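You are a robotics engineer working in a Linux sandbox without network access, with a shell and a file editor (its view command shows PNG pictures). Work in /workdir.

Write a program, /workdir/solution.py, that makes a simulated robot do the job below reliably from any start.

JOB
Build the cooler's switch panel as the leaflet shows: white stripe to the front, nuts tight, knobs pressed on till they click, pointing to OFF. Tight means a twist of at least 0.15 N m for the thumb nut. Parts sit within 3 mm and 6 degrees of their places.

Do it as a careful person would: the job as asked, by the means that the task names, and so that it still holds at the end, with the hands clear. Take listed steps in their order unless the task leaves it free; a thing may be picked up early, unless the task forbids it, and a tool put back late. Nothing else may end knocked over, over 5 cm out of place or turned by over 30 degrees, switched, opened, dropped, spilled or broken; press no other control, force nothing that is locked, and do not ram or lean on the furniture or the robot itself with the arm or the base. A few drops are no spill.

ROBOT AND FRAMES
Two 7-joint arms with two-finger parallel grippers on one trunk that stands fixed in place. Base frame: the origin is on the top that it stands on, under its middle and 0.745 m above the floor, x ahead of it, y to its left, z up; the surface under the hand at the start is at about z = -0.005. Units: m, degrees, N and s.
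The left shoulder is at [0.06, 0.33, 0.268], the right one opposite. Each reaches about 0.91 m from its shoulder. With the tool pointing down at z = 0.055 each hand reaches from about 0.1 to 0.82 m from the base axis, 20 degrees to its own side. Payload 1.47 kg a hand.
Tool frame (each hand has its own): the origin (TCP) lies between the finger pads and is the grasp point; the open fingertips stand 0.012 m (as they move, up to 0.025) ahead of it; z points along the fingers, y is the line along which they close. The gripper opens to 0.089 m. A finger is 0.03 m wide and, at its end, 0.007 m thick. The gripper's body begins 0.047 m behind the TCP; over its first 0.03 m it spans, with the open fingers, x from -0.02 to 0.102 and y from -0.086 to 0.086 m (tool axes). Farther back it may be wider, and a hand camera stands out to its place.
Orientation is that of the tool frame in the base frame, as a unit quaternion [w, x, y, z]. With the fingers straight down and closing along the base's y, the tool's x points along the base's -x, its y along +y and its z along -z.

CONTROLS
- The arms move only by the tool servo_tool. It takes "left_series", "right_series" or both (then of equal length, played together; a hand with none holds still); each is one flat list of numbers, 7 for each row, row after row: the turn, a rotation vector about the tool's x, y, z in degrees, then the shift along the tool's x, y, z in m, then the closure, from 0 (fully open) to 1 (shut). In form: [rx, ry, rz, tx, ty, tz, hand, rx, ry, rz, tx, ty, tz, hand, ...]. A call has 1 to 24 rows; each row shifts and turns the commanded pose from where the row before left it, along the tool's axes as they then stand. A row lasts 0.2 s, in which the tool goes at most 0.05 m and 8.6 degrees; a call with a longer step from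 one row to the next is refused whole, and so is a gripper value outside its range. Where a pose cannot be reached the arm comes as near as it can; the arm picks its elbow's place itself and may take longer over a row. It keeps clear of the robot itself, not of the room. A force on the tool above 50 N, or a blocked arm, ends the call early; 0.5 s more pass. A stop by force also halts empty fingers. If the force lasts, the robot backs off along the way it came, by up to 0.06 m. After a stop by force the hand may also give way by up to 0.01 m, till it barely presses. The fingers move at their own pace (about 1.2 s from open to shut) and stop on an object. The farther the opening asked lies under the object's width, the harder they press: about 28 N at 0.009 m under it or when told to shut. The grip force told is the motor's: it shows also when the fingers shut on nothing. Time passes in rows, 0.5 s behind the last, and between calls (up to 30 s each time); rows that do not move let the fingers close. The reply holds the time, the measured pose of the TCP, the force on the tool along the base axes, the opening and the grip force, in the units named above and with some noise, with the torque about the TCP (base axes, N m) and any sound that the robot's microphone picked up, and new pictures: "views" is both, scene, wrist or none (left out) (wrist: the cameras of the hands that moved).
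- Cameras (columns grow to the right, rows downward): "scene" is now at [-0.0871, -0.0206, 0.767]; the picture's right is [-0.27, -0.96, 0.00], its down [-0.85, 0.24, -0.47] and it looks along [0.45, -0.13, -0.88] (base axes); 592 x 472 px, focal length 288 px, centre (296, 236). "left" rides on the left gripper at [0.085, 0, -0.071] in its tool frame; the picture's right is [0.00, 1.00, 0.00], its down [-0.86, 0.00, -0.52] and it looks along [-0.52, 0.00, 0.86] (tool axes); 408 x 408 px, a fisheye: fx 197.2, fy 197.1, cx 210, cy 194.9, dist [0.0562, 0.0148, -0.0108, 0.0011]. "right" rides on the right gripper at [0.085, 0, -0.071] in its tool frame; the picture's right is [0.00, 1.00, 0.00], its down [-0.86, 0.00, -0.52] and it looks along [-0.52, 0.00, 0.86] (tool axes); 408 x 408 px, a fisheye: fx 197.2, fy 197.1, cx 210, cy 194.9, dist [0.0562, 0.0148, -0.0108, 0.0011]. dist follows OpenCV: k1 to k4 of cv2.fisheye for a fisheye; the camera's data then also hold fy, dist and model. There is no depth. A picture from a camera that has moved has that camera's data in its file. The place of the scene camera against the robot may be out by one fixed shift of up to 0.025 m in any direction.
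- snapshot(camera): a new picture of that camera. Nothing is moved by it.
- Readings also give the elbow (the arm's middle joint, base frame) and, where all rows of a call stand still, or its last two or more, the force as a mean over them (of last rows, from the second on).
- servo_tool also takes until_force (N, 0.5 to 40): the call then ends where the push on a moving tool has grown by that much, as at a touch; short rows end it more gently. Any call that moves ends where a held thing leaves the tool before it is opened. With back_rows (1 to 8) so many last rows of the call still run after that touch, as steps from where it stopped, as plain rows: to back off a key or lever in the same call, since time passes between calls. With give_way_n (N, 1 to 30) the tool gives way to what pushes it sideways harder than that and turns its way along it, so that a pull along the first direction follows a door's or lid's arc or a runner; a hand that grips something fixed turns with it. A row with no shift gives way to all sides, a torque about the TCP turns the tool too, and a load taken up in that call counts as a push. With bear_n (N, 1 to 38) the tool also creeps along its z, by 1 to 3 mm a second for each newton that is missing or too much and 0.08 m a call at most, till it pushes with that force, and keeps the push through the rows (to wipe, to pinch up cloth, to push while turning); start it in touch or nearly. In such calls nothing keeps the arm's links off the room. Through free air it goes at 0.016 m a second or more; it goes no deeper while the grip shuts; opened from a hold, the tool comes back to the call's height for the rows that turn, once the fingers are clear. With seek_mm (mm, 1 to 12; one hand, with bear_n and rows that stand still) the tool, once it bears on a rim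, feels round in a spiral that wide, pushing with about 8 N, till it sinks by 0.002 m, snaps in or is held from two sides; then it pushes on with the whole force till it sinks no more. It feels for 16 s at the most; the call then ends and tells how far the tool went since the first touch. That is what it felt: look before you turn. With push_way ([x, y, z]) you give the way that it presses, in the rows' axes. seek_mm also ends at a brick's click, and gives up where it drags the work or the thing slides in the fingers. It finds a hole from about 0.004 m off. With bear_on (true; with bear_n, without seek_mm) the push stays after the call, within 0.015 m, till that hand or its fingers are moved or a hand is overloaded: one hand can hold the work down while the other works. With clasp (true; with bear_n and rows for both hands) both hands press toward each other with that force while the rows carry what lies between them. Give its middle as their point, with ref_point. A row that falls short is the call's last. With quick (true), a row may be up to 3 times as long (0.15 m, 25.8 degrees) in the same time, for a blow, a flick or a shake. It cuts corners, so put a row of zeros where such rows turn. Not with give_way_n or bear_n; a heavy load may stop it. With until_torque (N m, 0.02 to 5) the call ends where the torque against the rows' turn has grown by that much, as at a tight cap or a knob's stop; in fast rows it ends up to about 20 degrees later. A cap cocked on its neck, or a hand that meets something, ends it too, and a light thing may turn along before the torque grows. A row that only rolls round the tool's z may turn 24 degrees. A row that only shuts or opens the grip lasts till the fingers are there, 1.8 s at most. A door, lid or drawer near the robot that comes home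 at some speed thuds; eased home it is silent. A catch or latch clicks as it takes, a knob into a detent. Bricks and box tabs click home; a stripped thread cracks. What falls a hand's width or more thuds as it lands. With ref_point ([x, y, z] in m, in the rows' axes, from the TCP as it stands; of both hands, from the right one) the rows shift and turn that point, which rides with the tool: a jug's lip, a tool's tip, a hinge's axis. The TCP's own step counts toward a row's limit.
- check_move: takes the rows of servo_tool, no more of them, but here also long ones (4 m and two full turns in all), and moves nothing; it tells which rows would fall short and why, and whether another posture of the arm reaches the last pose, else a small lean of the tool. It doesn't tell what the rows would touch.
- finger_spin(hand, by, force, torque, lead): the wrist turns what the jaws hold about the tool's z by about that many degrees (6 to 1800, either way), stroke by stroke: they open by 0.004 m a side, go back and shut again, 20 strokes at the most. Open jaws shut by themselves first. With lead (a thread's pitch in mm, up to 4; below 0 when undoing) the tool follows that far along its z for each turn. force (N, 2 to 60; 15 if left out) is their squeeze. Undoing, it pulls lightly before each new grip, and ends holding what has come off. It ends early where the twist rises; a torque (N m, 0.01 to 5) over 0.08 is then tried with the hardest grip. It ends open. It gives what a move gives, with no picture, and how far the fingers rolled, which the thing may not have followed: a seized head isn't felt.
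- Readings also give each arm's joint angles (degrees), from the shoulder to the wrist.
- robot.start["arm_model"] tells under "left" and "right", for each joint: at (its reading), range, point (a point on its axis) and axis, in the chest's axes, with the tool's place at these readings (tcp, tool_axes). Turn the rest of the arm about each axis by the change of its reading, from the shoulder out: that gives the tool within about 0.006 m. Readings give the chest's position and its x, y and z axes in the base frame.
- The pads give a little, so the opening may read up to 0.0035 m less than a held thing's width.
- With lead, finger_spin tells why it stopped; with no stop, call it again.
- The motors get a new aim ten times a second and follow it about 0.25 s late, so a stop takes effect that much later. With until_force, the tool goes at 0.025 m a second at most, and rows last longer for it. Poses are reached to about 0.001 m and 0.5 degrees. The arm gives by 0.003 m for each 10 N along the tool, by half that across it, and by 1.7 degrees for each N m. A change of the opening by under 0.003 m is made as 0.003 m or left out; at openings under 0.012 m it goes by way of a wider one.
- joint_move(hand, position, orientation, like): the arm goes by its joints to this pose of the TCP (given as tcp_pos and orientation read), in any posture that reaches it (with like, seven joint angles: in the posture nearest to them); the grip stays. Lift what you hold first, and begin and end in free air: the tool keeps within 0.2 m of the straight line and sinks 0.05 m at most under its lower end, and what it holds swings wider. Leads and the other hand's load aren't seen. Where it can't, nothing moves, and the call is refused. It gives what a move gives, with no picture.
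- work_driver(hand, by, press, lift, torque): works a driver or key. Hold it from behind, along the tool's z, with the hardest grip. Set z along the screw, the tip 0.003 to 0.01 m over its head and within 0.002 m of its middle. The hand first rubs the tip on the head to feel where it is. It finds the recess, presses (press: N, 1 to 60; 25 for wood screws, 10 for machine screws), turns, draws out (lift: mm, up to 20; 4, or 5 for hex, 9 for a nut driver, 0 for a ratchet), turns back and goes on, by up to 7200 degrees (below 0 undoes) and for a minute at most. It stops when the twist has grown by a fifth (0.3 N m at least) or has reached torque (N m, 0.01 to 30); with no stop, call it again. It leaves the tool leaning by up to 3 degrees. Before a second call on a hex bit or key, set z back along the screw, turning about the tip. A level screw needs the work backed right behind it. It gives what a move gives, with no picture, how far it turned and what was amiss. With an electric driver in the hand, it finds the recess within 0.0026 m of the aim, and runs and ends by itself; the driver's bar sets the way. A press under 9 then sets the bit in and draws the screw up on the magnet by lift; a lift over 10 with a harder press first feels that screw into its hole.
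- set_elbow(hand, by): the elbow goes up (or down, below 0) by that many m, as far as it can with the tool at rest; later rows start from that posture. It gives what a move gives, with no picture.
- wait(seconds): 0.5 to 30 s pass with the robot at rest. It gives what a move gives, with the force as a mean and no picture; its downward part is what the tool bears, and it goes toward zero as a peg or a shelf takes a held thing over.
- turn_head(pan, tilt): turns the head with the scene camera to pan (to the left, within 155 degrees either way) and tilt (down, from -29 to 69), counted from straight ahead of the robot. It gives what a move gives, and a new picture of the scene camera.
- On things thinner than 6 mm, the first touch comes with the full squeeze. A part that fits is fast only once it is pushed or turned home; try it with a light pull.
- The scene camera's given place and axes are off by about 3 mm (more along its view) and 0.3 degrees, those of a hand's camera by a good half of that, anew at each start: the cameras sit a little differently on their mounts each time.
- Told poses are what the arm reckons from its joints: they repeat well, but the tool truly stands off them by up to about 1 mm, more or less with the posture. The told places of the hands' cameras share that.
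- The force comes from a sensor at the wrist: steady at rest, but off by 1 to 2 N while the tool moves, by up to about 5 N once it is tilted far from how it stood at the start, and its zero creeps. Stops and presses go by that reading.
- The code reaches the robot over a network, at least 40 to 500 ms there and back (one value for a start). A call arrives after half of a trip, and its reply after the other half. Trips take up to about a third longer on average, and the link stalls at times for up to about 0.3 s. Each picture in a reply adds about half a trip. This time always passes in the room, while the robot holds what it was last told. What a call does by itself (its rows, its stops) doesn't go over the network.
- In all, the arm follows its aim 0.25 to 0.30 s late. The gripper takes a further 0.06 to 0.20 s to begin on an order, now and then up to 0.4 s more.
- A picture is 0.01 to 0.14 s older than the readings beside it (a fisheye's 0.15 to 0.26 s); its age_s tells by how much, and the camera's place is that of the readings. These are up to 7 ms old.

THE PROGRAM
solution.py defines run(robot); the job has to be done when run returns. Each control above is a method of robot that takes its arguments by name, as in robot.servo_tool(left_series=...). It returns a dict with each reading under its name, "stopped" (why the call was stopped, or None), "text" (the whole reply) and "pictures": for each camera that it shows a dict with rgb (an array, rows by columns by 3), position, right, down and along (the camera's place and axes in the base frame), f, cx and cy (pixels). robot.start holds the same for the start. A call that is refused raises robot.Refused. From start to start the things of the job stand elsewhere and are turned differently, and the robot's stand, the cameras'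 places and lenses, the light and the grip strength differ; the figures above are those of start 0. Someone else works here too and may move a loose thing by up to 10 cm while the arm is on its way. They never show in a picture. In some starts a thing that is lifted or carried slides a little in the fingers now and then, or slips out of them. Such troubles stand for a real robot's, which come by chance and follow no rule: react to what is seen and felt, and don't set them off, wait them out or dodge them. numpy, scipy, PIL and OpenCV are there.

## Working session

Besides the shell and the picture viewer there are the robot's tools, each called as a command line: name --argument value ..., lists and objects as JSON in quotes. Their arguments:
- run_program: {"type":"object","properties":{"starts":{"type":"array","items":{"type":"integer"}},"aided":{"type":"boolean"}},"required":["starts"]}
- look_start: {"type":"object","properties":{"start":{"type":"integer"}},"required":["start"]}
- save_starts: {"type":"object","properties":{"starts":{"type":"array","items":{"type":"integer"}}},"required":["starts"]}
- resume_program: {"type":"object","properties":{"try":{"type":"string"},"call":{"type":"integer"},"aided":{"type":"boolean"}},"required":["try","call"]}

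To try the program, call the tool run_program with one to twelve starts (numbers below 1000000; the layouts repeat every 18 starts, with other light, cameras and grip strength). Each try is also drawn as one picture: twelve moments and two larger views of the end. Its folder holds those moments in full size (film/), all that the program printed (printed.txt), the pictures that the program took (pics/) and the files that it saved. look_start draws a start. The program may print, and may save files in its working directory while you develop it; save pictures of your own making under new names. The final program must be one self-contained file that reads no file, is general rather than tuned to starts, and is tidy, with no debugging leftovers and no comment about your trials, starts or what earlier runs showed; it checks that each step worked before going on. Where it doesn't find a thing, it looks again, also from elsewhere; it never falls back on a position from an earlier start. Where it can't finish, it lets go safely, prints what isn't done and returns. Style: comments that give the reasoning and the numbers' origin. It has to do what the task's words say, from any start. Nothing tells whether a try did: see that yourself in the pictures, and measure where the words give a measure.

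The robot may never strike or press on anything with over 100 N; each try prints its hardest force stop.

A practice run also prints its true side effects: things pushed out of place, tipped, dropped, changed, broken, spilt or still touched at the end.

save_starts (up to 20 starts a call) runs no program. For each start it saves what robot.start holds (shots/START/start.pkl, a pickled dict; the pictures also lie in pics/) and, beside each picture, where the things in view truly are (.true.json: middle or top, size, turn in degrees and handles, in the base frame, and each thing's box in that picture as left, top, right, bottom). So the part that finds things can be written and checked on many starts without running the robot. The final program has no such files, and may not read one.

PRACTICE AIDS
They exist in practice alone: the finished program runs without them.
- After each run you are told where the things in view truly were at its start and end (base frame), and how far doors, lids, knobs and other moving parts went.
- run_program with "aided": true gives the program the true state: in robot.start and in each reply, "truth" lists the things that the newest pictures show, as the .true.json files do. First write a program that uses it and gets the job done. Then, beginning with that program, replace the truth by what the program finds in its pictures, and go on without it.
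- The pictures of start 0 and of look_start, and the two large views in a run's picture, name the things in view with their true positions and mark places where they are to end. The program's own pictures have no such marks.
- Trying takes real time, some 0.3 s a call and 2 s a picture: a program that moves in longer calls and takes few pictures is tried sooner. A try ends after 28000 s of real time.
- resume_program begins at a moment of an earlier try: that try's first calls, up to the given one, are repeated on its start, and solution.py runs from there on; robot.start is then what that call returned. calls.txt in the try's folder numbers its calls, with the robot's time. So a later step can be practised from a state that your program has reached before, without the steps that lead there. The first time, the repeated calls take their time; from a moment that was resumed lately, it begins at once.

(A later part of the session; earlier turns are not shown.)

```bash
cd /workdir && cat src/f_arm.py
```

```text
# ----------------------------------------------------------------------------
# The room and the arms.  The robot's own controls don't see the room, so every
# posture and every way is checked here first.
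# ----------------------------------------------------------------------------

class Room:
    """What is known of the surroundings."""

    def __init__(self, robot):
        self.height = -0.005  # The bench top as told, until the cameras have measured it.
        feet = [pose(at * [1, 1, 0]) for at in SHOULDER.values()]
        self.body = [*(Thing('pillar', PILLAR, at) for at in feet), Thing('mast', MAST, pose()), Thing('pole', POLE, POLE_POSE)]
        self.footplates = [Thing('footplate', FOOTPLATE, at) for at in feet]  # Parts may stand over their edges.
        self.wall, self.leaflet = Thing('wall', WALL), Thing('leaflet', LEAFLET)
        self.chassis, self.parts = Thing('chassis', CHASSIS_IN_JIG), all_parts()
        self.bench = None  # The piece of bench between the things on it, where it is sure to be bench.
        self.doing, self.mishaps = None, []  # The arm and tool pose of this step, and of each that went wrong.
        self.arms = [Arm(robot, self, side) for side in SHOULDER]

    def things(self, but=None):
        """All that lies or stands on the bench."""
        return [t for t in (self.leaflet, self.chassis, *self.parts) if t.pose is not None and t is not but]

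    def gaps(self, centres, radii, but=None):
        """The room that a set of balls has to spare, with one column for each obstacle."""
        # Big balls are links, whose place the servo may shift; the fingertips go where they are told.
        margin = np.where(radii > 0.03, 0.02, np.where(radii > 0.01, 0.005, 0.001))
        columns = [centres[..., 2] - self.height - radii - margin]
        columns += [t.gap(centres, radii + margin) for t in self.things(but)]
        # The robot's own guard halts a hand 10 to 25 mm from a pillar and up to 8 mm from the pole.
        columns += [t.gap(centres, radii + {PILLAR: 0.013, POLE: 0.01, MAST: 0.007}[t.shape]) for t in self.body]
        if self.wall.pose is not None:
            columns.append(self.wall.gap(centres, radii + 0.03))
        return np.stack(columns, -1).min(-2)

    def view(self, picture, arm=None, joints=None):
        """The view of a picture just taken or, with joints, of one that arm could take from there."""
        screens = self.body + [t for t in self.things() if t is self.leaflet]
        neighbours = [self.chassis, *self.parts, *self.footplates, *self.body[:3]]
        centres, radii, told = [], [], camera_of(picture)
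        for a in self.arms:
            at = joints if a is arm and joints is not None else a.joints
            balls = BALLS[BALLS[:, 0] < 5] if a is arm else BALLS
            centres.append(ball_centres(a.side, at, balls))
            radii.append(balls[:, 4] * MM)
            screens.append(Thing('fingers', finger_shape(a.gap), a.tool if at is a.joints else tool_at(a.side, at)))
            if a.load:
                screens.append(Thing(a.load.name, a.load.shape, a.load.pose))
                neighbours.remove(a.load)
        if joints is not None:
            told = tool_at(arm.side, joints) @ arm.mount
        return View(picture, told, arm, screens, neighbours, np.concatenate(centres), np.concatenate(radii))


def rows_between(start, target, step):
    """Servo rows, without the closure, along the straight line between two poses."""
    twist = Rotation.from_matrix(start[:3, :3].T @ target[:3, :3]).as_rotvec()
    way = start[:3, :3].T @ (target[:3, 3] - start[:3, 3])
    count = int(np.ceil(max(norm(way) / step, np.degrees(norm(twist)) / 8, 0.5)))
    return [[*np.degrees(twist / count), *Rotation.from_rotvec(-twist * i / count).apply(way / count)]
            for i in range(count)]


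STILL = [0.0] * 6
OPEN = 0.089
# How far a degree of each joint moves the hand, against a degree of the first.
WEIGHTS = np.array([1, 1, 0.8, 0.8, 0.6, 0.6, 0.35])
# Joints two to six of a waiting arm: the hand 0.58 m high, out of the other's way; the
# whole arm under the shelf; the hand 0.19 m from its pillar, which lets it pass the mast.
DRAWN_UP, DUCKED, FOLDED = (-22, 0, 75, 0, 127), (-25, 0, 130, 0, 75), (-58, 0, 144, 0, 94)


class Arm:
    def __init__(self, robot, room, side):
        self.robot, self.room, self.side = robot, room, side
        self.read(robot.start)
        self.closure = 0.0
        self.picture = robot.start['pictures'][side]
        self.mount = inverse(self.tool) @ camera_of(self.picture)
        self.lens_error = np.eye(4)
        self.load, self.in_hand, self.grasp, self.heard = None, None, None, ''
        self.column = Thing('waiting arm', Shape(cyl('white', 84, 200, 850)), pose(SHOULDER[side] * [1, 1, 0]))
        self.random = np.random.default_rng(0)

    @property
    def other(self):
        return next(a for a in self.room.arms if a is not self)

    def read(self, reply):
        w, x, y, z = reply[self.side + '_orientation']
        self.tool = pose(reply[self.side + '_tcp_pos'], Rotation.from_quat([x, y, z, w]).as_matrix())
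        self.joints = np.array(reply[self.side + '_joint angles'])
        self.force = np.array(reply[self.side + '_wrist_force'])
        self.twist = reply[self.side + '_torque'][2]
        self.gap = reply[self.side + '_finger_gap']

    def call(self, control, **arguments):
        try:
            reply = getattr(self.robot, control)(**arguments)
        except self.robot.Refused as refusal:
            raise NoWay(f'the {self.side} arm refuses a move: {refusal}') from refusal
        self.heard += reply.get('heard') or ''
        for arm in self.room.arms:
            arm.read(reply)
        for arm in self.room.arms:
            part = arm.load
            if part:
                part.pose = arm.tool @ arm.in_hand
                if 'left the tool' in reply['text'] or arm.gap < arm.grasp.hold.width - 4 * MM:
                    arm.load = None
                    part.lose()
                    raise Slip(f'the {part.name} slipped out of the fingers')
        return reply

    def series(self, rows):
        return {self.side + '_series': [float(v) for row in rows for v in (*row, self.closure)]}

    def servo(self, rows, **options):
        """Plays rows.  A stop is trouble unless the call asked for it."""
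        for i in range(0, len(rows), 24):
            reply = self.call('servo_tool', **self.series(rows[i:i + 24]), **options)
            if reply['stopped']:
                if 'asked' not in reply['stopped'] and 'seek_mm' not in options:
                    raise Trouble(reply['stopped'])
                break
        return reply

    def can_slide(self, target):
        rows = rows_between(self.tool, target, 0.03)
        text = self.robot.check_move(**self.series(rows))['text']  #D
        if 'fall short' in text: note('SHORT', self.joints.round(), text[-260:].replace('\n', ' '))  #D
        return 'fall short' not in text  #D
        return 'fall short' not in self.robot.check_move(**self.series(rows))['text']

    def slide(self, target, step=0.02, **options):
        """A straight move.  It is checked first: after falling short, the arm would be off in all later rows."""
        if not self.can_slide(target):
            raise NoWay(f'the {self.side} hand does not reach far enough')
        return self.servo(rows_between(self.tool, target, step), **options)

    def settle(self, target, tolerance=0.25 * MM):
        """Brings the tool over target more finely than one move does.

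        The joints stick through steps under a millimetre, so each correction goes by
        way of a point 5 mm higher and a little aside, which sets them all sliding alike.
        """
        outward = unit((target[:3, 3] - SHOULDER[self.side]) * [1, 1, 0])
        detour = nudged(target, [*(5 * UP + 2 * np.cross(UP, outward)) * MM, 0, 0, 0.02])
        start = self.tool
        for _ in range(5):
            self.servo(rows_between(start, detour, 0.02) + rows_between(detour, target, 0.003))
            if norm((self.tool - target)[:2, 3]) < tolerance:
                break
            # Part of what is left is chance, and would come back reversed if all of it were corrected.
            start = shifted(self.tool, 0.4 * (target - self.tool)[:3, 3])

    def shift(self, by, step=0.02, **options):
        return self.servo(rows_between(self.tool, shifted(self.tool, by), step), **options)

    def roll(self, degrees, step=24, **options):
        count = int(abs(degrees) / step) + 1
        return self.servo([[0, 0, degrees / count, 0, 0, 0]] * count, **options)

    def grip(self, gap):
        self.closure = float(np.clip(1 - gap / OPEN, 0, 1))
        self.servo([STILL])

    def look(self, target=None):
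        """A picture from the hand, here or at target.  It lags by a quarter second, hence the rows of rest."""
        rows = [STILL] if target is None else rows_between(self.tool, target, 0.02) + [STILL] * 2
        return self.room.view(self.servo(rows, views='wrist')['pictures'][self.side], self)

    def study(self, point):
        """Views of a point from here and from as nearly straight over it as there is room.

        From straight over, errors of height and shaded sides don't shift what is seen.
        """
        here, views = self.tool, [self.look()]
        for share in (1, 0.5):
            over = shifted(here, share * (point - views[0].eye) * [1, 1, 0])
            if self.slid_posture(self.joints, over, self.gap) is not None and self.can_slide(over):
                views.append(self.look(over))
                self.shift((here - self.tool)[:3, 3])
                break
        return views

    def spare(self, joints, gap, work=None):
        """The room to spare in each of some postures, with one column for each obstacle.

        The part that is worked on counts neither as an obstacle nor as a load.
        """
        balls = [BALLS[9:], finger_balls(gap)]
        if self.load and not work:
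            points = self.load.shape.rims()[0]
            balls.append([(7, *p, 2) for p in apply(self.in_hand, points[::len(points) // 60 + 1]) / MM])
        balls = np.concatenate(balls)
        centres, radii = ball_centres(self.side, joints, balls), balls[:, 4] * MM
        gaps = self.room.gaps(centres, radii, work or self.load)
        # The robot's own guard sets in where the balls are 16 to 22 mm apart.
        return np.c_[gaps, self.other.column.gap(centres, radii).min(-1), self_gap(ball_centres(self.side, joints)) - 0.02]

    def between(self, joints, others):
        """The least room between this arm in each of some postures and the other in any of its."""
        balls = BALLS[5:]  # The pillars stand still, and count as part of the room.
        theirs = ball_centres(self.other.side, np.atleast_2d(others), balls)
        radii = (balls[:, 4:] + np.tile(balls[:, 4], len(theirs))) * MM
        return np.array([(cdist(centres, theirs.reshape(-1, 3)) - radii).min()
                         for centres in ball_centres(self.side, np.atleast_2d(joints), balls)])

    def plain_postures(self, count, heights, pitches=(0,)):
        """Random postures with the whole arm in one upright plane."""
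        found = []
        while len(found) < count:
            place = SHOULDER[self.side] * [1, 1, 0] + [self.random.uniform(0.2, 0.55), 0, self.random.uniform(*heights)]
            joints = postures(self.side, pose(place, downward(180, self.random.choice(pitches))), np.zeros(1))
            for q in np.repeat(joints[np.abs(joints[:, 4]) < 1][:1], 4, 0):
                q[[0, 6]] = self.random.uniform(-160, 160, 2)
                found.append(q)
        return np.array(found)

    def swings(self, bend, roll, step):
        """One bend of the arm, swung all round by its first joint."""
        return np.array([[q, *bend, roll] for q in self.joints[0] + np.arange(-300, 301, step) if abs(q) < 165])

    def nearest_posture(self, tool, like):
        joints = postures(self.side, tool, np.clip(like[6] * SENSE[self.side][6] + np.arange(-30, 30.1), -168, 168))
        return joints[np.abs(joints - like).sum(1).argmin()] if len(joints) else None

    def slid_posture(self, start, tool, gap, work=None):
        """The posture in which a short straight move from start ends, or None if it is not clear and smooth."""
        joints = self.nearest_posture(tool, start)
        if joints is None or np.abs(joints - start).max() > 45:
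            return None
        return joints if self.spare(np.linspace(start, joints, 4)[1:], gap, work).min() >= 0 else None

    def route(self, goal, barred):
        """Postures that lead to goal by straight, clear joint moves (a lazily checked road map)."""
        def spare(joints):
            apart_by = self.between(joints, self.other.joints) - 0.05
            # Loose parts are 40 mm tall at most, and may have been moved since they were seen.
            aloft = link_frames(self.side, joints)[0][:, 7, 2] - self.room.height - 0.09
            return np.c_[self.spare(joints, self.gap), apart_by, aloft]

        def clear(a, b):
            way = np.linspace(a, b, int(np.abs((b - a) * WEIGHTS).max() / 3) + 3)
            gaps, (tips, axes) = spare(way), (links[:, 7] for links in link_frames(self.side, way))
            # joint_move takes a way of its own if the straight one swings 0.2 m wide or sinks 0.05 m.
            direct = cdist(tips, np.linspace(tips[0], tips[-1], 20)).min(1).max() < 0.16
            direct &= tips[:, 2].min() > min(tips[0, 2], tips[-1, 2]) - 0.035
            # It refuses to tip a load by 35 degrees on the way.
            leans = np.degrees(np.arccos(np.clip(-axes[:, 2, 2], -1, 1)))
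            direct &= not self.load or leans.max() < max(leans[0], leans[-1]) + 20
            return direct and (gaps >= np.minimum(np.minimum(gaps[0], gaps[-1]) - 0.003, 0.015)).all()

        if self.between(goal, self.other.joints)[0] < 0.015:
            raise NoWay('the arms are in each other\'s way')
        ends = np.array([self.joints, goal])
        raised = [self.nearest_posture(shifted(tool_at(self.side, q), lift * UP + aside), q)
                  for q in ends for lift in (0.03, 0.1, 0.22) for aside in (0, *0.11 * HEXAGON)]
        plain = self.plain_postures(200, (0.12, 0.5))
        plain[::2, 6] = ends[self.random.integers(2, size=len(plain[::2])), 6]
        stops = np.vstack([*(q for q in raised if q is not None), plain, np.linspace(*ends, 5)[1:-1],
                           self.swings(DRAWN_UP, goal[6], 30), *(self.swings(FOLDED, roll, 30) for roll in (-100, 100))])
        nodes = np.concatenate([ends, stops[spare(stops).min(1) > 0.01]])
        # Low ways are preferred, since a part may slip out of the fingers.
        heights = link_frames(self.side, nodes)[0][:, 7, 2]
        cost = cdist(nodes * WEIGHTS, nodes * WEIGHTS) + 20 + 100 * (heights + heights[:, None])
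        for a, b in barred:
            cost[np.ix_(norm(nodes - a) < 10, norm(nodes - b) < 10)] = 0
        passed = np.zeros(cost.shape, bool)
        for attempt in range(400):
            # As long moves keep failing, chains of short ones are favoured, which thread narrow passages.
            before, path = dijkstra(cost ** min(1 + attempt // 40, 4), indices=0, return_predecessors=True)[1], [1]
            if before[1] < 0:
                break
            while path[0]:
                path.insert(0, before[path[0]])
            for a, b in zip(path, path[1:]):
                passed[a, b] = passed[a, b] or clear(nodes[a], nodes[b])
                if not passed[a, b]:
                    cost[a, b] = cost[b, a] = 0
                    break
            else:
                short = [0]
                while short[-1] != 1:
                    a = short[-1]
                    short.append(next(b for b in path[::-1] if passed[a, b] or cost[a, b] and clear(nodes[a], nodes[b])))
                return nodes[short[1:]]
        raise NoWay(f'the {self.side} arm has no clear way')

    def follow(self, goal, tolerance=0.5):
        """Moves through free air into the posture goal, while the other arm stays put."""
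        barred = []
        for _ in range(4):
            if np.abs(goal - self.joints).max() < tolerance:
                return
            for joints in self.route(goal, barred):
                tool = tool_at(self.side, joints)
                x, y, z, w = Rotation.from_matrix(tool[:3, :3]).as_quat().tolist()
                try:
                    reply = self.call('joint_move', hand=self.side, position=tool[:3, 3].tolist(),
                                      orientation=[w, x, y, z], like=joints.tolist())
                except NoWay:
                    note('refused', self.side, self.joints, joints)  #D
                    barred.append((self.joints, joints))
                    break
                note('move', self.side, tool[:3, 3], joints.round(), 'off', np.abs(joints - self.joints).max())  #D
                if reply['stopped']:
                    raise Trouble(reply['stopped'])
            else:
                return
        raise NoWay(f'the {self.side} arm refuses the move')

    def travel(self, goal):
        """Moves into the posture goal.  Only one arm is out at a time: the other draws up first."""
        self.other.withdraw(np.linspace(self.joints, goal, 6))
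        self.follow(goal)

    def withdraw(self, others):
        """Goes to wait, swung as little as will keep clear of some postures of the other arm."""
        joints = np.concatenate([self.swings(bend, self.joints[6], 15) for bend in (DRAWN_UP, DUCKED, FOLDED)])
        joints = joints[self.spare(joints, self.gap).min(1) > 0.005]
        price = np.abs(joints[:, 0] - self.joints[0]) + joints[:, 3]
        price -= 4000 * np.minimum(self.between(joints, others[[0, -1]]), 0.08) + 2000 * self.between(joints, others).clip(0, 0.08)
        for choice in joints[np.argsort(price)[:8]]:
            with suppress(NoWay):
                return self.follow(choice, 6)
```

```bash
cd /workdir && cat src/g_survey.py src/h_parts.py
```

```text
# ----------------------------------------------------------------------------
# Getting to know the bench
# ----------------------------------------------------------------------------

def first_look(robot, room):
    """Finds the chassis, the leaflet and the wall roughly, before any arm moves."""
    picture = robot.start['pictures']['scene']
    for pan in (0, 35, -35, None):
        views = [room.view(picture)]
        chart = Chart(views, room.height + 0.008, (0.35, 0), (0.42, 0.72))
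        # The robot faces the bench, so the chassis's back points more ahead than behind.
        likeness, chassis = chart.find(CHASSIS_IN_JIG, range(-180, 0, 5))
        chassis[2, 3] = room.height
        leaflet, quality = find_leaflet(views, chassis)
        if likeness > 0.2 and quality > 0.45:
            room.wall.pose = Chart(views, room.height).wall(chassis)
            room.chassis.pose, room.leaflet.pose = chassis, leaflet
            return
        if pan is not None:
            picture = robot.turn_head(pan=pan, tilt=62)['pictures']['scene']
    raise Trouble('the chassis and the leaflet are not to be seen')


def sweep(room, spots, views, count, heights=(0.2, 0.34), sharpness=600):
    """Adds up to count hand views, each time the one that shows most of what is still poorly seen.

    Sharpness is in pixels a metre on the bench, summed over the views as squares.
    """
    def seen(view):
        scale = view.picture['f'] * (view.eye[2] - room.height) / norm(spots - view.eye) ** 2
        return np.minimum(view.shows(spots, grow=0.012) * (scale / sharpness) ** 2, 0.7)

    offers = []
    for arm in room.arms:
        joints = arm.plain_postures(240, heights, (0, -15, -25))
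        offers += [(arm, q, seen(room.view(arm.picture, arm, q))) for q in joints[arm.spare(joints, arm.gap).min(1) > 0.03]]
    known = sum((seen(view) for view in views), np.zeros(len(spots)))
    for _ in range(count):
        gains = [np.sqrt(np.minimum(known + new, 1)).mean() - np.sqrt(np.minimum(known, 1)).mean() for *_, new in offers]
        # Past 80 degrees of its first joint an arm has to thread by the mast.
        effort = [1 + norm((q - arm.joints) * WEIGHTS) / 400 + (q[0] > 80) + (arm.tool[2, 3] > 0.5) for arm, q, _ in offers]
        best = np.argmax(np.divide(gains, effort))
        if gains[best] < 0.005:
            break
        arm, joints, _ = offers.pop(best)
        try:
            arm.travel(joints)
        except NoWay:
            note('noway', arm.side, arm.joints.round(), joints.round())  #D
            continue
        views.append(arm.look())
        known += seen(views[-1])
        note('sweep', arm.side, gains[best], np.minimum(known, 1).mean())  #D
    return views


def on_bench(room, points):
    """Whether points are over the bench, which is 0.8 m deep, and within a hand's reach."""
    depth = -apply(inverse(room.wall.pose), points)[..., 1]
    reach = np.minimum(*[norm((points - at)[..., :2]) for at in SHOULDER.values()])
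    return (depth > 0.04) & (depth < 0.82) & (reach < 0.85)


def bench_spots(room, centre, radius):
    """A grid over a round piece of the bench."""
    grid = np.mgrid[-1:1:25j, -1:1:25j, 0:1].reshape(3, -1).T
    spots = [*centre[:2], room.height + 0.015] + grid[norm(grid) <= 1] * radius
    return spots[on_bench(room, spots)]


def measure_bench(room, views):
    """Replaces the scene camera's rough places by those from the hands, which also give the height."""
    rough = room.chassis.pose
    chart = Chart(views, room.height + 0.008, rough[:2, 3], (0.24, 0.24))
    chassis = chart.find(CHASSIS_IN_JIG, yaw_of(rough) + np.arange(-6, 6.1, 2))[1]
    chassis[2, 3] = room.height
    room.chassis.pose, quality = refine(views, CHASSIS_IN_JIG, chassis, LEVEL, (4, 3, 2, 2))
    note('chassis', room.chassis.pose, quality)  #D
    if quality < 0.4:
        raise Trouble('the hand cameras do not find the chassis')
    room.chassis.pose = calibrate(views, room.arms, room.chassis.shape, room.chassis.pose)
    room.chassis.shape = CHASSIS
    room.height = room.chassis.pose[2, 3]
    shift = (room.chassis.pose - rough)[:3, 3]
    room.wall.pose = shifted(room.wall.pose, shift)
    leaflet, room.leaflet.pose = shifted(room.leaflet.pose, shift), None
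    room.leaflet.pose = refine(views, LEAFLET_FACE, leaflet, reaches=(8, 5, 3, 2))[0]
    note('leaflet', room.leaflet.pose, apart(leaflet, room.leaflet.pose))  #D


# ----------------------------------------------------------------------------
# The parts: how each is found and how it may be held
# ----------------------------------------------------------------------------

# A part that is there scores over the first; other things hardly ever reach the second.
LIKELY, SURE = 0.2, 0.5


# tool is the tool's pose in the part's frame, and width is the part's width between the fingers.
Hold = namedtuple('Hold', 'price tool width')


class Part(Thing):
    """A loose part; its measures are in mm.

    widths maps each yaw of the hand against the part to the part's width there.
    tips are the heights of the fingertips over its foot, the best first, and offsets places along it.
    period is the turn after which it fits its seat again, and mark tells its front from its back.
    falls are the turns, about its own axis and then about a level one, after which it can lie still.
    """

    def __init__(self, name, shape, widths, tips, period, falls, mark=None, offsets=(0,)):
        super().__init__(name, shape)
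        self.widths, self.tips, self.period, self.mark, self.offsets = widths, tips, period, mark, offsets
        self.falls = [turn(0, tilt) @ turn(2, yaw) for yaw, tilt in falls]
        self.round = shape.round[0]
        self.seated, self.dropped, self.last_seen = False, False, None

    def lose(self):
        self.last_seen, self.pose = self.middle, None

    def lying(self, spot, rotation):
        """The pose in which the part, turned so, rests with its middle over a spot."""
        under = [*(rotation @ self.shape.middle)[:2], (self.shape.rims()[0] @ rotation[2]).min()]
        return pose(spot - under, rotation)

    def holds(self, pitches, edgewise=False):
        """The ways to hold the part as it lies; with edgewise, also those at the very edge of the 30 mm wide fingers."""
        tips = self.tips if upright(self.pose) else (2.5,)
        heights = apply(self.pose, self.shape.rims()[0])[:, 2] / MM
        waist = (self.tips[0] * MM + self.shape.high[2]) / 2
        for pitch, (yaw, width), tip, offset in itertools.product(pitches, self.widths.items(), tips, self.offsets):
            x, y, z = self.pose[:3, :3] @ turn(2, yaw)[:, 1]
            axes = downward(np.degrees(np.arctan2(-x, y)), pitch)
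            # A leaning finger dips one corner.  As a rule that corner is drawn in towards the
            # part's middle, so that the finger's end crosses the middle at most 3 mm higher.
            end = axes[:, 0] * np.copysign(1, axes[2, 0])
            usual = 3 / max(end[2], 0.2)
            for corner in [usual] + [c for c in (5.5, 24.5) if edgewise and abs(c - usual) > 5]:
                height = heights.min() + max(tip + min(corner, usual) * end[2], 2.5 + corner * end[2])
                middle = [*apply(self.pose, [offset * MM, 0, waist])[:2], height * MM]
                tool = inverse(self.pose) @ pose(middle + (15 - corner) * MM * end - fingertip(width * MM) * axes[:, 2], axes)
                clear = (self.shape.distance(apply(tool, HAND[:, 1:4] * MM)) > HAND[:, 4] * MM).all()
                if abs(z) < 0.1 and clear and height < heights.max() - 5.5:
                    price = 3 * abs(pitch) + 30 * tips.index(tip) + 2 * abs(offset) + 50 * (corner != usual)
                    yield Hold(price, tool, width * MM)

    def fit(self, views, poses, span=0.018):
        """A score from 0 to 1 and the pose that fits best near one of some poses, which go once round."""
        def scored(at):
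            at, quality = refine(views, self.shape, at, ON_BENCH[:5] + (0,) if self.round else ON_BENCH, (3, 2, 2))
            return quality * resemblance(views, self.shape, at), at

        gains, poses = aim(views, self.shape, poses, span)
        crests = [i for i in np.argsort(-gains) if gains[i] >= max(gains[i - 1], np.roll(gains, -1)[i])]
        best = max((scored(poses[i]) for i in crests[:4]), key=first)
        if LIKELY / 3 < best[0] < SURE:
            # Faint colours aim poorly, so the edges get a chance from some places nearby.
            best = max(best, *(scored(shifted(best[1], 4 * MM * way)) for way in HEXAGON), key=first)
        return best

    def face(self, views, at):
        """The pose at, turned so that the part's mark is where the views show it."""
        if self.mark:
            for turns in (np.arange(0, 360, 8), np.arange(-6, 6.1)) if self.round else ((0, 180),):
                at = max((at @ pose(yaw=t) for t in turns), key=lambda p: mark_evidence(views, self.shape, p, *self.mark))
        return at


def all_parts():
    def all_round(width, start=0):
        return dict.fromkeys(range(start, 360, 30), width)

    sides, over = [(0, 90), (90, 90), (270, 90)], [(0, 180)]
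    # The fingertips stay over the 8 mm high frames and rings, and over the feet of lamp and fuse holder.
    # A switch on its back is propped up by its terminals; lamp and fuse holder lie on their feet's rims.
    parts = [Part(colour + ' switch', switch_shape(colour), {0: 26, 90: 30, 180: 26, 270: 30}, (10,), 360,
                  sides + [(180, 117)], ('brass', 'bench')) for colour in ('yellow', 'black', 'blue')]
    parts += [Part('fuse holder', FUSE, all_round(13), (15.5,), 30, [(0, 93)]),
              Part('pilot lamp', LAMP, all_round(12), (15,), 30, [(0, 93)]),
              Part('capacitor', CAPACITOR, {0: 36, 90: 18, 180: 36, 270: 18}, (12,), 180, sides[:2]),
              Part('face plate', PLATE, {0: 58, 180: 58}, (9, 14), 360, [], ('white', 'navy'), (0, 30, -30, 60, -60))]
    parts += [Part('thumb nut', NUT, all_round(22), (4,), 30, [(0, 90)] + over) for _ in range(2)]
    # A knob has twelve flats.  Taken by its corners it would turn in the fingers.
    return parts + [Part('pointer knob', KNOB, all_round(38, 15), (3.5, 8), 360, [(15, 90)] + over, ('red', 'white'))
                    for _ in range(3)]


def peaks(layer, where):
    """The cells of a layer's local maxima, the highest first."""
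    cells = np.argwhere((layer == cv2.dilate(layer, np.ones((5, 5)))) & (layer > 0.15) & where)
    return cells[np.argsort(-layer[tuple(cells.T)])]


def dark_spots(views, height, centre, span):
    """The capacitor's top is as grey as the bench: it shows by its dark, colourless sides alone."""
    chart = Chart(views, height + 0.006, centre, (span, span))
    dark = np.clip(-chart.tints[..., 0], 0, 0.3) * (norm(chart.tints[..., 1:]) < 0.1)
    return 10 * (blurred(dark, 4) - blurred(dark, 10)) * np.minimum(chart.weight / 400 ** 2, 1)


def find_parts(room, views, wanted, centre, span):
    """Gives a pose to each wanted part that the views show within span of centre."""
    chart = Chart(views, room.height + 0.016, centre, (span, span))
    cells = np.stack(np.indices(chart.weight.shape), -1)
    ground = chart.points(cells) * [1, 1, 0] + (room.height + 0.003) * UP
    free = (chart.weight > 1) & on_bench(room, ground)
    for thing in room.body + room.things():
        free[free] = thing.gap(ground[free], 0.006, 0) > 0
    for part in sorted(wanted, key=lambda p: (p.shape is CAPACITOR, -p.shape.size)):
        if part.shape is PLATE:
            likeness, at = chart.find(PLATE, range(0, 180, 4), free, rim=10)
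            hints = [(likeness, at[:3, 3], yaw_of(at) + np.arange(-7, 8))]
        else:
            layer = dark_spots(views, room.height, centre, span) if part.shape is CAPACITOR else chart.likeness(part.shape)
            hints = [(layer[tuple(cell)], chart.points(cell), [0] if part.round else range(0, part.period, 15))
                     for cell in peaks(layer, free)[:6 if part.shape is CAPACITOR else 3]]
        found = []
        for likeness, place, yaws in hints:
            near = sorted((v for v in views if v.shows(place[None])[0]), key=lambda v: norm(v.eye - place))
            score, at = part.fit(near[:5] or views[-1:], [pose([*place[:2], room.height], yaw=yaw) for yaw in yaws])
            note('cand', part.name, score, at, likeness)  #D
            if score > LIKELY and all(t.gap(apply(at, part.shape.middle[None]), 0.004) > 0 for t in room.things()):
                found.append((score * likeness, at, near))
            if score > SURE:
                break
        if found:
            score, at, near = max(found, key=first)
            part.pose = part.face(near, at)
            free[free] = part.gap(ground[free], 0.008, 0) > 0
            note('found', part.name, score, part.pose)  #D
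```

```bash
cd /workdir && cat src/i_plan.py src/j_work.py
```

```text
# ----------------------------------------------------------------------------
# Planning: which hand takes a part, how, and whether it has to be set down on the way
# ----------------------------------------------------------------------------

# A hand at a part whose pose is at.  Its joints are those of the hand hovering over it.
Grasp = namedtuple('Grasp', 'price arm hold at opening joints')
Plan = namedtuple('Plan', 'price start end final')
LET_GO = 8 * MM  # How far the fingers open past a part to release it.


def hover_over(room, tool, way=UP):
    """The pose along a way from tool at which a held part clears the 55 mm studs."""
    return shifted(tool, max(room.height + 0.12 - tool[2, 3], 0.06) * way / way[2])


def way_in(tool):
    """The line on which a hand comes to a part: along the fingers, but no flatter than 45 degrees."""
    x, y, z = -tool[:3, 2]
    return np.array([x, y, max(z, np.hypot(x, y))])


def cheapest(options):
    return min(filter(None, options), key=first, default=None)


class Planner:
    """Prices the ways of moving one part.  A price counts roughly in degrees of wrist travel."""

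    def __init__(self, room, part):
        self.room, self.part, self.known = room, part, {}

    def reach(self, arm, tool, gap, way):
        """The price of working at a tool pose and the posture for hovering over it, or None."""
        key = (arm, gap, *np.round([*way, *tool.flat], 4))
            self.known[key] = self.work_out(arm, tool, hover_over(self.room, tool, way), gap)

    def work_out(self, arm, tool, hover, gap):
        joints = postures(arm.side, tool)
        if not len(joints):
            return None
        balls = np.concatenate([HAND, finger_balls(gap)])
        centres = np.array([apply(m, balls[:, 1:4] * MM) for m in np.linspace(tool, hover, 5)])
        gaps = self.room.gaps(centres, balls[:, 4] * MM, self.part).min(0)
        if gaps.min() < 0:
            return None
        fixed = 5000 * np.clip(0.01 - gaps[1:], 0, None).sum()
        for mishap in self.room.mishaps:
            distance, angle = apart(mishap.at @ mishap.hold.tool, tool)
            fixed += (mishap.arm is arm and distance < 0.03) * (30 + 120 * (angle < 10))
        # Behind the mast is hard to get to.
        x, y, _ = hover[:3, 3] - SHOULDER[arm.side]
        fixed += 100 * (np.degrees(np.arctan2(y, x)) * SENSE[arm.side][0] > 115)
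        # Plain postures are best: the arm in one plane and off its joints' ends.
        price = np.abs(joints) @ [0, 0, 0.6, 0, 1, 0, 0.1] + 4 * np.clip(25 - slack(joints), 0, None)
        price += 100 * (joints[:, 5] < 10)
        for batch in np.array_split(np.argsort(price), len(joints) // 24 + 1):
            spare = arm.spare(joints[batch], gap, self.part)
            prices = fixed + price[batch] + 1500 * np.clip(0.02 - spare[:, -7:], 0, None).sum(1)
            for k in [k for k in np.argsort(prices) if spare[k].min() >= 0][:3]:
                high = arm.slid_posture(joints[batch[k]], hover, gap, self.part)
                if high is not None:
                    return prices[k], high
        return None

    def start(self, arm, hold, at):
        """The grasp that takes the part from a pose, or None."""
        tool = at @ hold.tool
        for extra, opening in ((0, hold.width + 2 * LET_GO), (40, hold.width + LET_GO)):
            found = self.reach(arm, tool, opening, way_in(tool))
            if found:
                return Grasp(hold.price + extra + found[0], arm, hold, at, opening, found[1])
        return None

    def end(self, arm, hold, at):
        """The grasp that leaves the part at a pose, or None."""
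        found = self.reach(arm, at @ hold.tool, hold.width + LET_GO, UP)
        return found and Grasp(found[0], arm, hold, at, hold.width + LET_GO, found[1])

    def starts(self, at, pitches, edgewise=False):
        """The few best grasps of each arm for taking the part from a pose."""
        holds = list(self.part.holds(pitches, edgewise))
        found = [[self.start(arm, hold, at) for hold in holds] for arm in self.room.arms]
        return [grasp for grasps in found for grasp in sorted(filter(None, grasps), key=first)[:3]]

    @staticmethod
    def join(start, end, final=False):
        return start and end and Plan(start.price + end.price + 0.2 * norm((end.joints - start.joints) * WEIGHTS), start, end, final)

    def resting_places(self, rotation):
        """Lists of poses, turned all round, at free spots of the bench; first those that suit both arms."""
        room, rim = self.room, self.part.shape.rims()[0][::4]
        spots = bench_spots(room, room.chassis.middle, 0.5)
        spots = spots[room.bench.find_simplex(spots[:, :2]) >= 0] * [1, 1, 0] + room.height * UP
        obstacles = room.body + room.footplates + room.things(self.part)
        free = np.min([thing.gap(spots + 0.01 * UP, 0, 0.2) for thing in obstacles], 0)
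        stretch = [np.abs(norm((spots - at)[:, :2]) - 0.42) for at in SHOULDER.values()]
        price = np.max(stretch, 0) + np.min(stretch, 0) - 4 * np.minimum(free, 0.1)
        for _ in range(8):
            spot = spots[price.argmin()]
            price[norm(spots - spot) < 0.1] += 1
            poses = [self.part.lying(spot, turn(2, yaw) @ rotation) for yaw in range(0, 360, 30)]
            yield [at for at in poses if min(thing.gap(apply(at, rim), 0).min() for thing in obstacles) > 0.025]

    def put_by(self, start, rotation):
        """The plan that leaves the part, turned so, anywhere on the bench; as low as the fingers allow."""
        def plans():
            for poses in self.resting_places(rotation):
                for at in poses[:1]:
                    low = apply(at @ start.hold.tool, finger_balls(start.hold.width)[:, 1:4] * MM)[:, 2].min()
                    poses = [shifted(at, max(self.room.height + 2 * MM - low, 0) * UP) for at in poses]
                yield cheapest(self.join(start, self.end(start.arm, start.hold, at)) for at in poses)

        return cheapest(itertools.islice(filter(None, plans()), 2))

    def to_feet(self, at):
        """The plan that tips a fallen part up by about a quarter turn: the hand leans one way, then the other.

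        It can lean by 65 degrees with its camera on top, and by 35 with its camera underneath.
        """
        angle = 90 if lean_of(at) > 150 else min(lean_of(at), 100)
        plans = []
        for pitch, sense in ((35, 1), (30, 1), (35 - angle, -1), (30 - angle, -1)):
            for start in self.starts(at, [pitch]):
                tipped = at @ start.hold.tool @ pose(rotation=turn(1, sense * angle)) @ inverse(start.hold.tool)
                if lean_of(tipped) < lean_of(at) - 80:
                    plans.append((start.price, start, tipped[:3, :3]))
        return next(filter(None, (self.put_by(start, rotation) for _, start, rotation in sorted(plans, key=first))), None)

    def to_seat(self, ends, at):
        """The cheapest plan from a pose to one of some grasps, which are sorted by price."""
        best = None
        for end in ends:
            if best and end.price + end.hold.price > best.price:
                break
            best = cheapest([best, self.join(self.start(end.arm, end.hold, at), end, True)])
        return best

    def plan(self, seat, pitches):
        """The next move on the part's way to its seat."""
        part, onward = self.part, self.to_feet
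        if upright(part.pose):
            seats = [seat @ pose(yaw=yaw) for yaw in range(0, 360, part.period)]
            ends = filter(None, itertools.starmap(self.end, itertools.product(self.room.arms, part.holds(pitches), seats)))
            # At the seat an awkward hold counts twice.
            onward = partial(self.to_seat, sorted((end._replace(price=end.price + end.hold.price) for end in ends), key=first))
        plans = [onward(part.pose)]
        if not plans[0] or plans[0].final and plans[0].price > 300:
            starts = self.starts(part.pose, [0])
            if not starts or cheapest(starts).price > 150:
                starts = self.starts(part.pose, [0, 15, -15, 27, -27, 37, -39, -50], True)
            for poses in self.resting_places(part.pose[:3, :3]):
                alike = part.period == 30 and upright(part.pose)
                for group in [poses] if alike else zip(poses):
                    leg = cheapest(self.join(s, self.end(s.arm, s.hold, at)) for s in starts for at in group)
                    rest = leg and onward(leg.end.at)
                    if rest:
                        plans.append(leg._replace(price=leg.price + rest.price + 150))
                if len(plans) > 3:
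                    break
        if not any(plans):
            raise Trouble(f'no hand can bring the {part.name} to its seat')
        return cheapest(plans)


# ----------------------------------------------------------------------------
# Taking, carrying and setting in
# ----------------------------------------------------------------------------

def search(room, wanted, centre, radius):
    """Looks for some parts around a place, and then all over the bench."""
    for centre, radius, count in ((centre, radius, 4), (room.chassis.middle, 0.7, 14)):
        views = sweep(room, bench_spots(room, centre, radius), [], count, (0.14, 0.28), 1300)
        keep('search', part=wanted[0].name, views=views, at=pose(centre), radius=radius, height=room.height, wall=room.wall.pose)  #D
        find_parts(room, views, [p for p in wanted if p.pose is None], centre, radius + 0.04)
        if all(part.pose is not None for part in wanted):
            return
    raise Trouble(f'the {next(p for p in wanted if p.pose is None).name} is not to be found')


def measure_part(arm, part):
    """Measures the part under a hovering hand.  False if it is no longer as it was."""
    views = arm.study(part.middle)
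    yaws = [0] if part.round else range(-4, 5, 2) if part.shape is PLATE else range(0, part.period, 15)
    score, at = part.fit(views, [part.pose @ pose(yaw=yaw) for yaw in yaws])
    at = part.face(views, at)
    at, quality = refine(views, part.shape, at, (0.01, 0.01, 0.0005 * (len(views) - 1), 0, 0, 0.3 * (not part.round)), (2, 1.5))
    distance, angle = apart(at, part.pose)
    note('measure', part.name, len(views), score, quality, at, distance * 1000, angle, true_of(part, at))  #D
    keep('measure', part=part.name, views=views, at=at, prior=part.pose)  #D
    if score < LIKELY:
        part.lose()
        return False
    part.pose = at
    return distance < 0.01 and angle < 12


def check_load(arm, view):
    """How the held part lies in the fingers."""
    own = View(view.picture, arm.mount, arm, [Thing('fingers', finger_shape(arm.gap), np.eye(4))])
    at, quality = refine([own], arm.load.shape, arm.in_hand, (0.005, 0.001, 0, 0, 0, 0), (7, 4, 2, 1.5))
    note('load', arm.load.name, quality, (at - arm.in_hand)[:3, 3] * 1000, arm.gap, true_of(arm.load, arm.load.pose))  #D
    keep('load', part=arm.load.name, views=[own], at=arm.in_hand)  #D


def take(part, grasp):
    arm, tool = grasp.arm, part.pose @ grasp.hold
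    hover = hover_over(arm.room, tool)
    arm.slide(hover)
    if arm.slide(tool, 0.005, until_force=4)['stopped']:
        raise Trouble(f'the fingers met something on the way down to the {part.name}')
    arm.grip(0)
    note('grip', part.name, arm.gap, (inverse(tool) @ arm.tool)[:3, 3] * 1000, arm.force)  #D
    if abs(arm.gap - grasp.width) > 2 * MM:
        raise Trouble(f'the fingers shut to {arm.gap / MM:.0f} mm, which is not the width of the {part.name}')
    # The fingers centre the part and square it up; along them it stays where it was seen.
    arm.load, arm.grasp, arm.in_hand, arm.heard = part, grasp, inverse(grasp.hold), ''
    arm.in_hand[::2, 3] = (inverse(arm.tool) @ part.pose)[::2, 3]
    arm.slide(hover)


def measure_seat(arm, seat):
    """The seat's pose as the hovering hand sees it, which takes in that arm's own errors."""
    chassis = arm.room.chassis
    views = arm.study(apply(chassis.pose, seat.place + seat.entry * UP))
    keep('seat', part=seat.name, views=views, at=chassis.pose, place=seat.place)  #D
    if arm.load:
        check_load(arm, views[-1])
    if seat.pin:
        expected = chassis.pose @ pose(seat.place)
        at, quality = refine(views, seat.pin, expected, (0.002, 0.002, 0, 0, 0, 0), (4, 2, 1.5))
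        note('pin', len(views), quality, (inverse(chassis.pose) @ at)[:3, 3] * 1000)  #D
        return at if quality > 0.25 else expected
    at, quality = refine(views, CHASSIS, chassis.pose, LEVEL, (4, 2, 1.5))
    note('seat', len(views), quality, inverse(chassis.pose) @ at)  #D
    if quality < 0.35:
        raise Trouble(f'the {arm.side} hand does not see the seat')
    chassis.pose = at
    return at @ pose(seat.place)


def lower(arm, goal, entry, enough, feel=False):
    """Lowers the held part from over the height of its first possible touch to within enough of goal."""
    target = goal @ inverse(arm.in_hand)
    # On the way down the joints' friction carries the hand 0.4 mm outward.
    inward = unit((SHOULDER[arm.side] - target[:3, 3]) * [1, 1, 0])
    high = shifted(target, (entry + 4 * MM) * UP + 0.4 * MM * inward)
    arm.slide(shifted(target, (arm.tool - target)[2, 3] * UP))
    if not arm.can_slide(target):
        raise NoWay(f'the {arm.side} hand cannot get down with the {arm.load.name}')
    arm.settle(high)
    note('settled', (inverse(high) @ arm.tool)[:3, 3] * 1000, apart(high, arm.tool)[1], yaw_of(inverse(high) @ arm.tool))  #D

    def short():
        return (arm.tool - target)[2, 3]

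    for force, step in ((3, 2 * MM), (8, 0.7 * MM)):
        if short() > enough:
            arm.shift(-(short() + 4 * MM) * UP, step, until_force=force)
            note('touch', force, (inverse(target) @ arm.tool)[:3, 3] * 1000, arm.force, true_of(arm.load, arm.load.pose))  #D
    if feel and short() > enough:
        reply = arm.servo([STILL] * 3, bear_n=8, seek_mm=2.5)
        note('seek', (inverse(target) @ arm.tool)[:3, 3] * 1000, arm.force, reply['stopped'])  #D
    if short() > enough:
        check_load(arm, arm.look())  #D
        arm.shift((high - arm.tool)[2, 3] * UP, 0.005)
        return False
    return True


def release(arm):
    arm.load = None
    arm.grip(arm.gap + LET_GO)
    arm.shift((hover_over(arm.room, arm.tool) - arm.tool)[:3, 3])


def set_down(arm, plan):
    arm.room.doing = arm, plan.goal @ plan.grasp.hold
    arm.travel(plan.joints)
    if not lower(arm, plan.goal, 12 * MM, 10 * MM):
        raise Trouble(f'the {arm.load.name} met something over the bench')
    arm.load, part = None, arm.load
    part.pose = plan.goal
    release(arm)


def free_hands(room):
    """After trouble: lifts the hands, and puts what they still hold on the bench."""
    for arm in room.arms:
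        if arm.closure == 1 and not arm.load:
            arm.grip(arm.gap + LET_GO)
        if arm.tool[2, 3] < room.height + 0.11:
            arm.shift((hover_over(room, arm.tool) - arm.tool)[:3, 3], 0.01)
        if arm.load:
            planner = Planner(room, arm.load)
            plans = (planner.carry([arm.grasp], poses, False) for poses in planner.resting_places())
            plan = min(itertools.islice(filter(None, plans), 3), key=first, default=None)
            if not plan:
                raise Trouble(f'there is no place to put the {arm.load.name}')
            set_down(arm, plan)


def tighten(arm, nut):
    """Runs the nut down its stud stroke by stroke, till the wrist feels it tight."""
    opening = arm.gap + LET_GO
    arm.grip(opening)
    # With the tips 6.5 mm over the plate, the pads cover the nut's rim all the way down.
    arm.shift((nut.pose[2, 3] + 6.5 * MM + fingertip(opening) - arm.tool[2, 3]) * UP)
    rolls = np.arange(-180, 181, 5)
    joints = arm.joints + np.outer(rolls, np.eye(7)[6] * SENSE[arm.side])
    barred = rolls[(arm.spare(joints, opening, nut).min(1) < 0) | (np.abs(joints[:, 6]) > 160)]
    end = max(barred[barred > 0].min(initial=185) - 5, 0)
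    stroke = min(end - barred[barred < 0].max(initial=-185) - 5, 180)
    note('stroke', end, stroke, arm.joints)  #D
    if stroke < 30:
        raise NoWay(f'the {arm.side} hand has no room to turn the nut')
    halfway = arm.tool @ pose(yaw=end - stroke / 2)

    def ahead():
        return stroke / 2 - yaw_of(inverse(halfway) @ arm.tool)

    snug, zeros = False, []
    for _ in range(3600 // stroke):
        arm.roll(ahead() - stroke)
        zeros.append(arm.twist)
        arm.grip(0)
        if abs(arm.gap - arm.grasp.width) > 2 * MM:
            raise Trouble('the nut is not between the fingers')
        snug, twists = arm.roll(ahead(), 3 if snug else 10, until_torque=0.1)['stopped'], [0]
        note('turn', arm.twist, arm.force, arm.tool, arm.gap, snug)  #D
        while snug and ahead() > 0:
            arm.roll(2.5)
            twists.append(arm.twist - np.mean(zeros))
            note('  tight', twists[-1], arm.tool, true_of(nut, nut.pose))  #D
            if min(twists[-2:]) > 0.21:
                return
        arm.grip(opening)
    raise Trouble('the nut does not get tight')


def click(arm, knob):
    """Presses the knob down till it snaps on."""
    def press(limit):
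        zero, top = arm.force, arm.tool[2, 3]
        while 'snap' not in arm.heard and (arm.force - zero)[2] < limit and top - arm.tool[2, 3] < 4 * MM:
            arm.shift([*(arm.force - zero)[:2] * 0.15 * MM, -1.2 * MM])
            note('press', arm.heard, arm.force - zero, (top - arm.tool[2, 3]) * 1000)  #D
        arm.shift((arm.force - zero)[2] * 0.3 * MM * UP)
        return 'snap' in arm.heard

    if not press(24):
        arm.grip(arm.gap + LET_GO)
        arm.shift(0.025 * UP)
        arm.grip(0)
        arm.shift(-0.02 * UP, MM, until_force=3)
        if not press(40):
            raise Trouble('the knob does not click')


Seat = namedtuple('Seat', 'name place entry enough pin finish')


def leaflet_steps():
    """The seats in the leaflet's order."""
    def seat(name, x, z, entry, enough, pin=None, finish=None):
        return Seat(name, np.array([x, 0, z]) * MM, entry * MM, enough * MM, pin, finish)

    return [seat('yellow switch', 72, 11, 8, 3), seat('black switch', 0, 11, 8, 3), seat('blue switch', -72, 11, 8, 3),
            seat('fuse holder', 36, 11, 8, 3), seat('pilot lamp', -36, 11, 8, 3), seat('capacitor', -110, 11, 9, 3),
            seat('face plate', 0, 11, 28, 2.5),
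            *[seat('thumb nut', x, 37, 18, 9, STUD, tighten) for x in (-137, 137)],
            *[seat('pointer knob', x, 40, 11, 6, SHAFT, click) for x in (-72, 0, 72)]]


def try_seat(room, seat):
    """One go at filling a seat.  False if the part has only come nearer to it."""
    parts = [p for p in room.parts if p.name == seat.name and not p.seated]
    for part in parts:
        if part.pose is None:
            search(room, [part], part.last_seen, 0.14)
    at = room.chassis.pose @ pose(seat.place)
    plan, part = min(((Planner(room, p).plan(at), p) for p in parts), key=lambda choice: choice[0].price)
    grasp, arm = plan.grasp, plan.grasp.arm
    note('PLAN', part.name, arm.side, plan.price, plan.final, grasp.hold, grasp.joints.round(), plan.joints.round())  #D
    goal = plan.goal
    if part.shape is PLATE and plan.final:
        room.doing = arm, plan.goal @ grasp.hold
        arm.travel(plan.joints)
        goal = measure_seat(arm, seat)
    room.doing = arm, part.pose @ grasp.hold
    arm.grip(grasp.opening)
    arm.travel(grasp.joints)
    if not measure_part(arm, part):
        return False
    take(part, grasp)
    if not plan.final:
        set_down(arm, plan)
        return False
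    room.doing = arm, plan.goal @ grasp.hold
    arm.travel(plan.joints)
    if part.shape is not PLATE:
        goal = measure_seat(arm, seat) @ inverse(at) @ plan.goal
    else:  #D
        check_load(arm, arm.look())  #D
    for ahead in (0,) if part.shape is PLATE else (0, 1.2, -1.2):
        if lower(arm, shifted(goal, arm.tool[:3, 0] * ahead * MM), seat.entry, seat.enough, part.shape is not PLATE):
            break
    else:
        raise Trouble(f'the {part.name} does not go in')
    arm.load, part.pose = None, goal
    if seat.finish:
        seat.finish(arm, part)
    release(arm)
    views = arm.study(part.middle)
    score, at = part.fit(views, [goal])
    at = part.face(views, at)
    note('released', part.name, score, inverse(room.chassis.pose) @ at, true_of(part, part.pose))  #D
    keep('released', part=part.name, views=views, at=part.pose)  #D
    part.seated = True
    return True


def fill(room, seat):
    for _ in range(9):
        try:
            free_hands(room)
            room.doing = None
            if try_seat(room, seat):
                return
        except Trouble as trouble:
            print(f'{seat.name}: {trouble}')
            if 'to be found' in str(trouble): raise  #D
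            if room.doing and not isinstance(trouble, Slip):
                room.mishaps.append(room.doing)
    raise Trouble(f'the {seat.name} could not be fitted')


def survey(robot, room):
    first_look(robot, room)
    views = [room.view(arm.picture, arm) for arm in room.arms]
    for arm in room.arms:
        arm.shift(max(0.35 - arm.tool[2, 3], 0) * UP, 0.04)
    sweep(room, bench_spots(room, room.chassis.middle, 0.5), views, 10)
    measure_bench(room, views)
    find_parts(room, views, room.parts, room.chassis.middle, 0.66)
    missing = [part for part in room.parts if part.pose is None]
    if missing:
        search(room, missing, room.chassis.middle, 0.4)
    room.bench = Delaunay([thing.pose[:2, 3] for thing in room.body + room.things()])


def run(robot):
    room = Room(robot)
    survey(robot, room)
    for seat in leaflet_steps():
        fill(room, seat)
    print('done')
```

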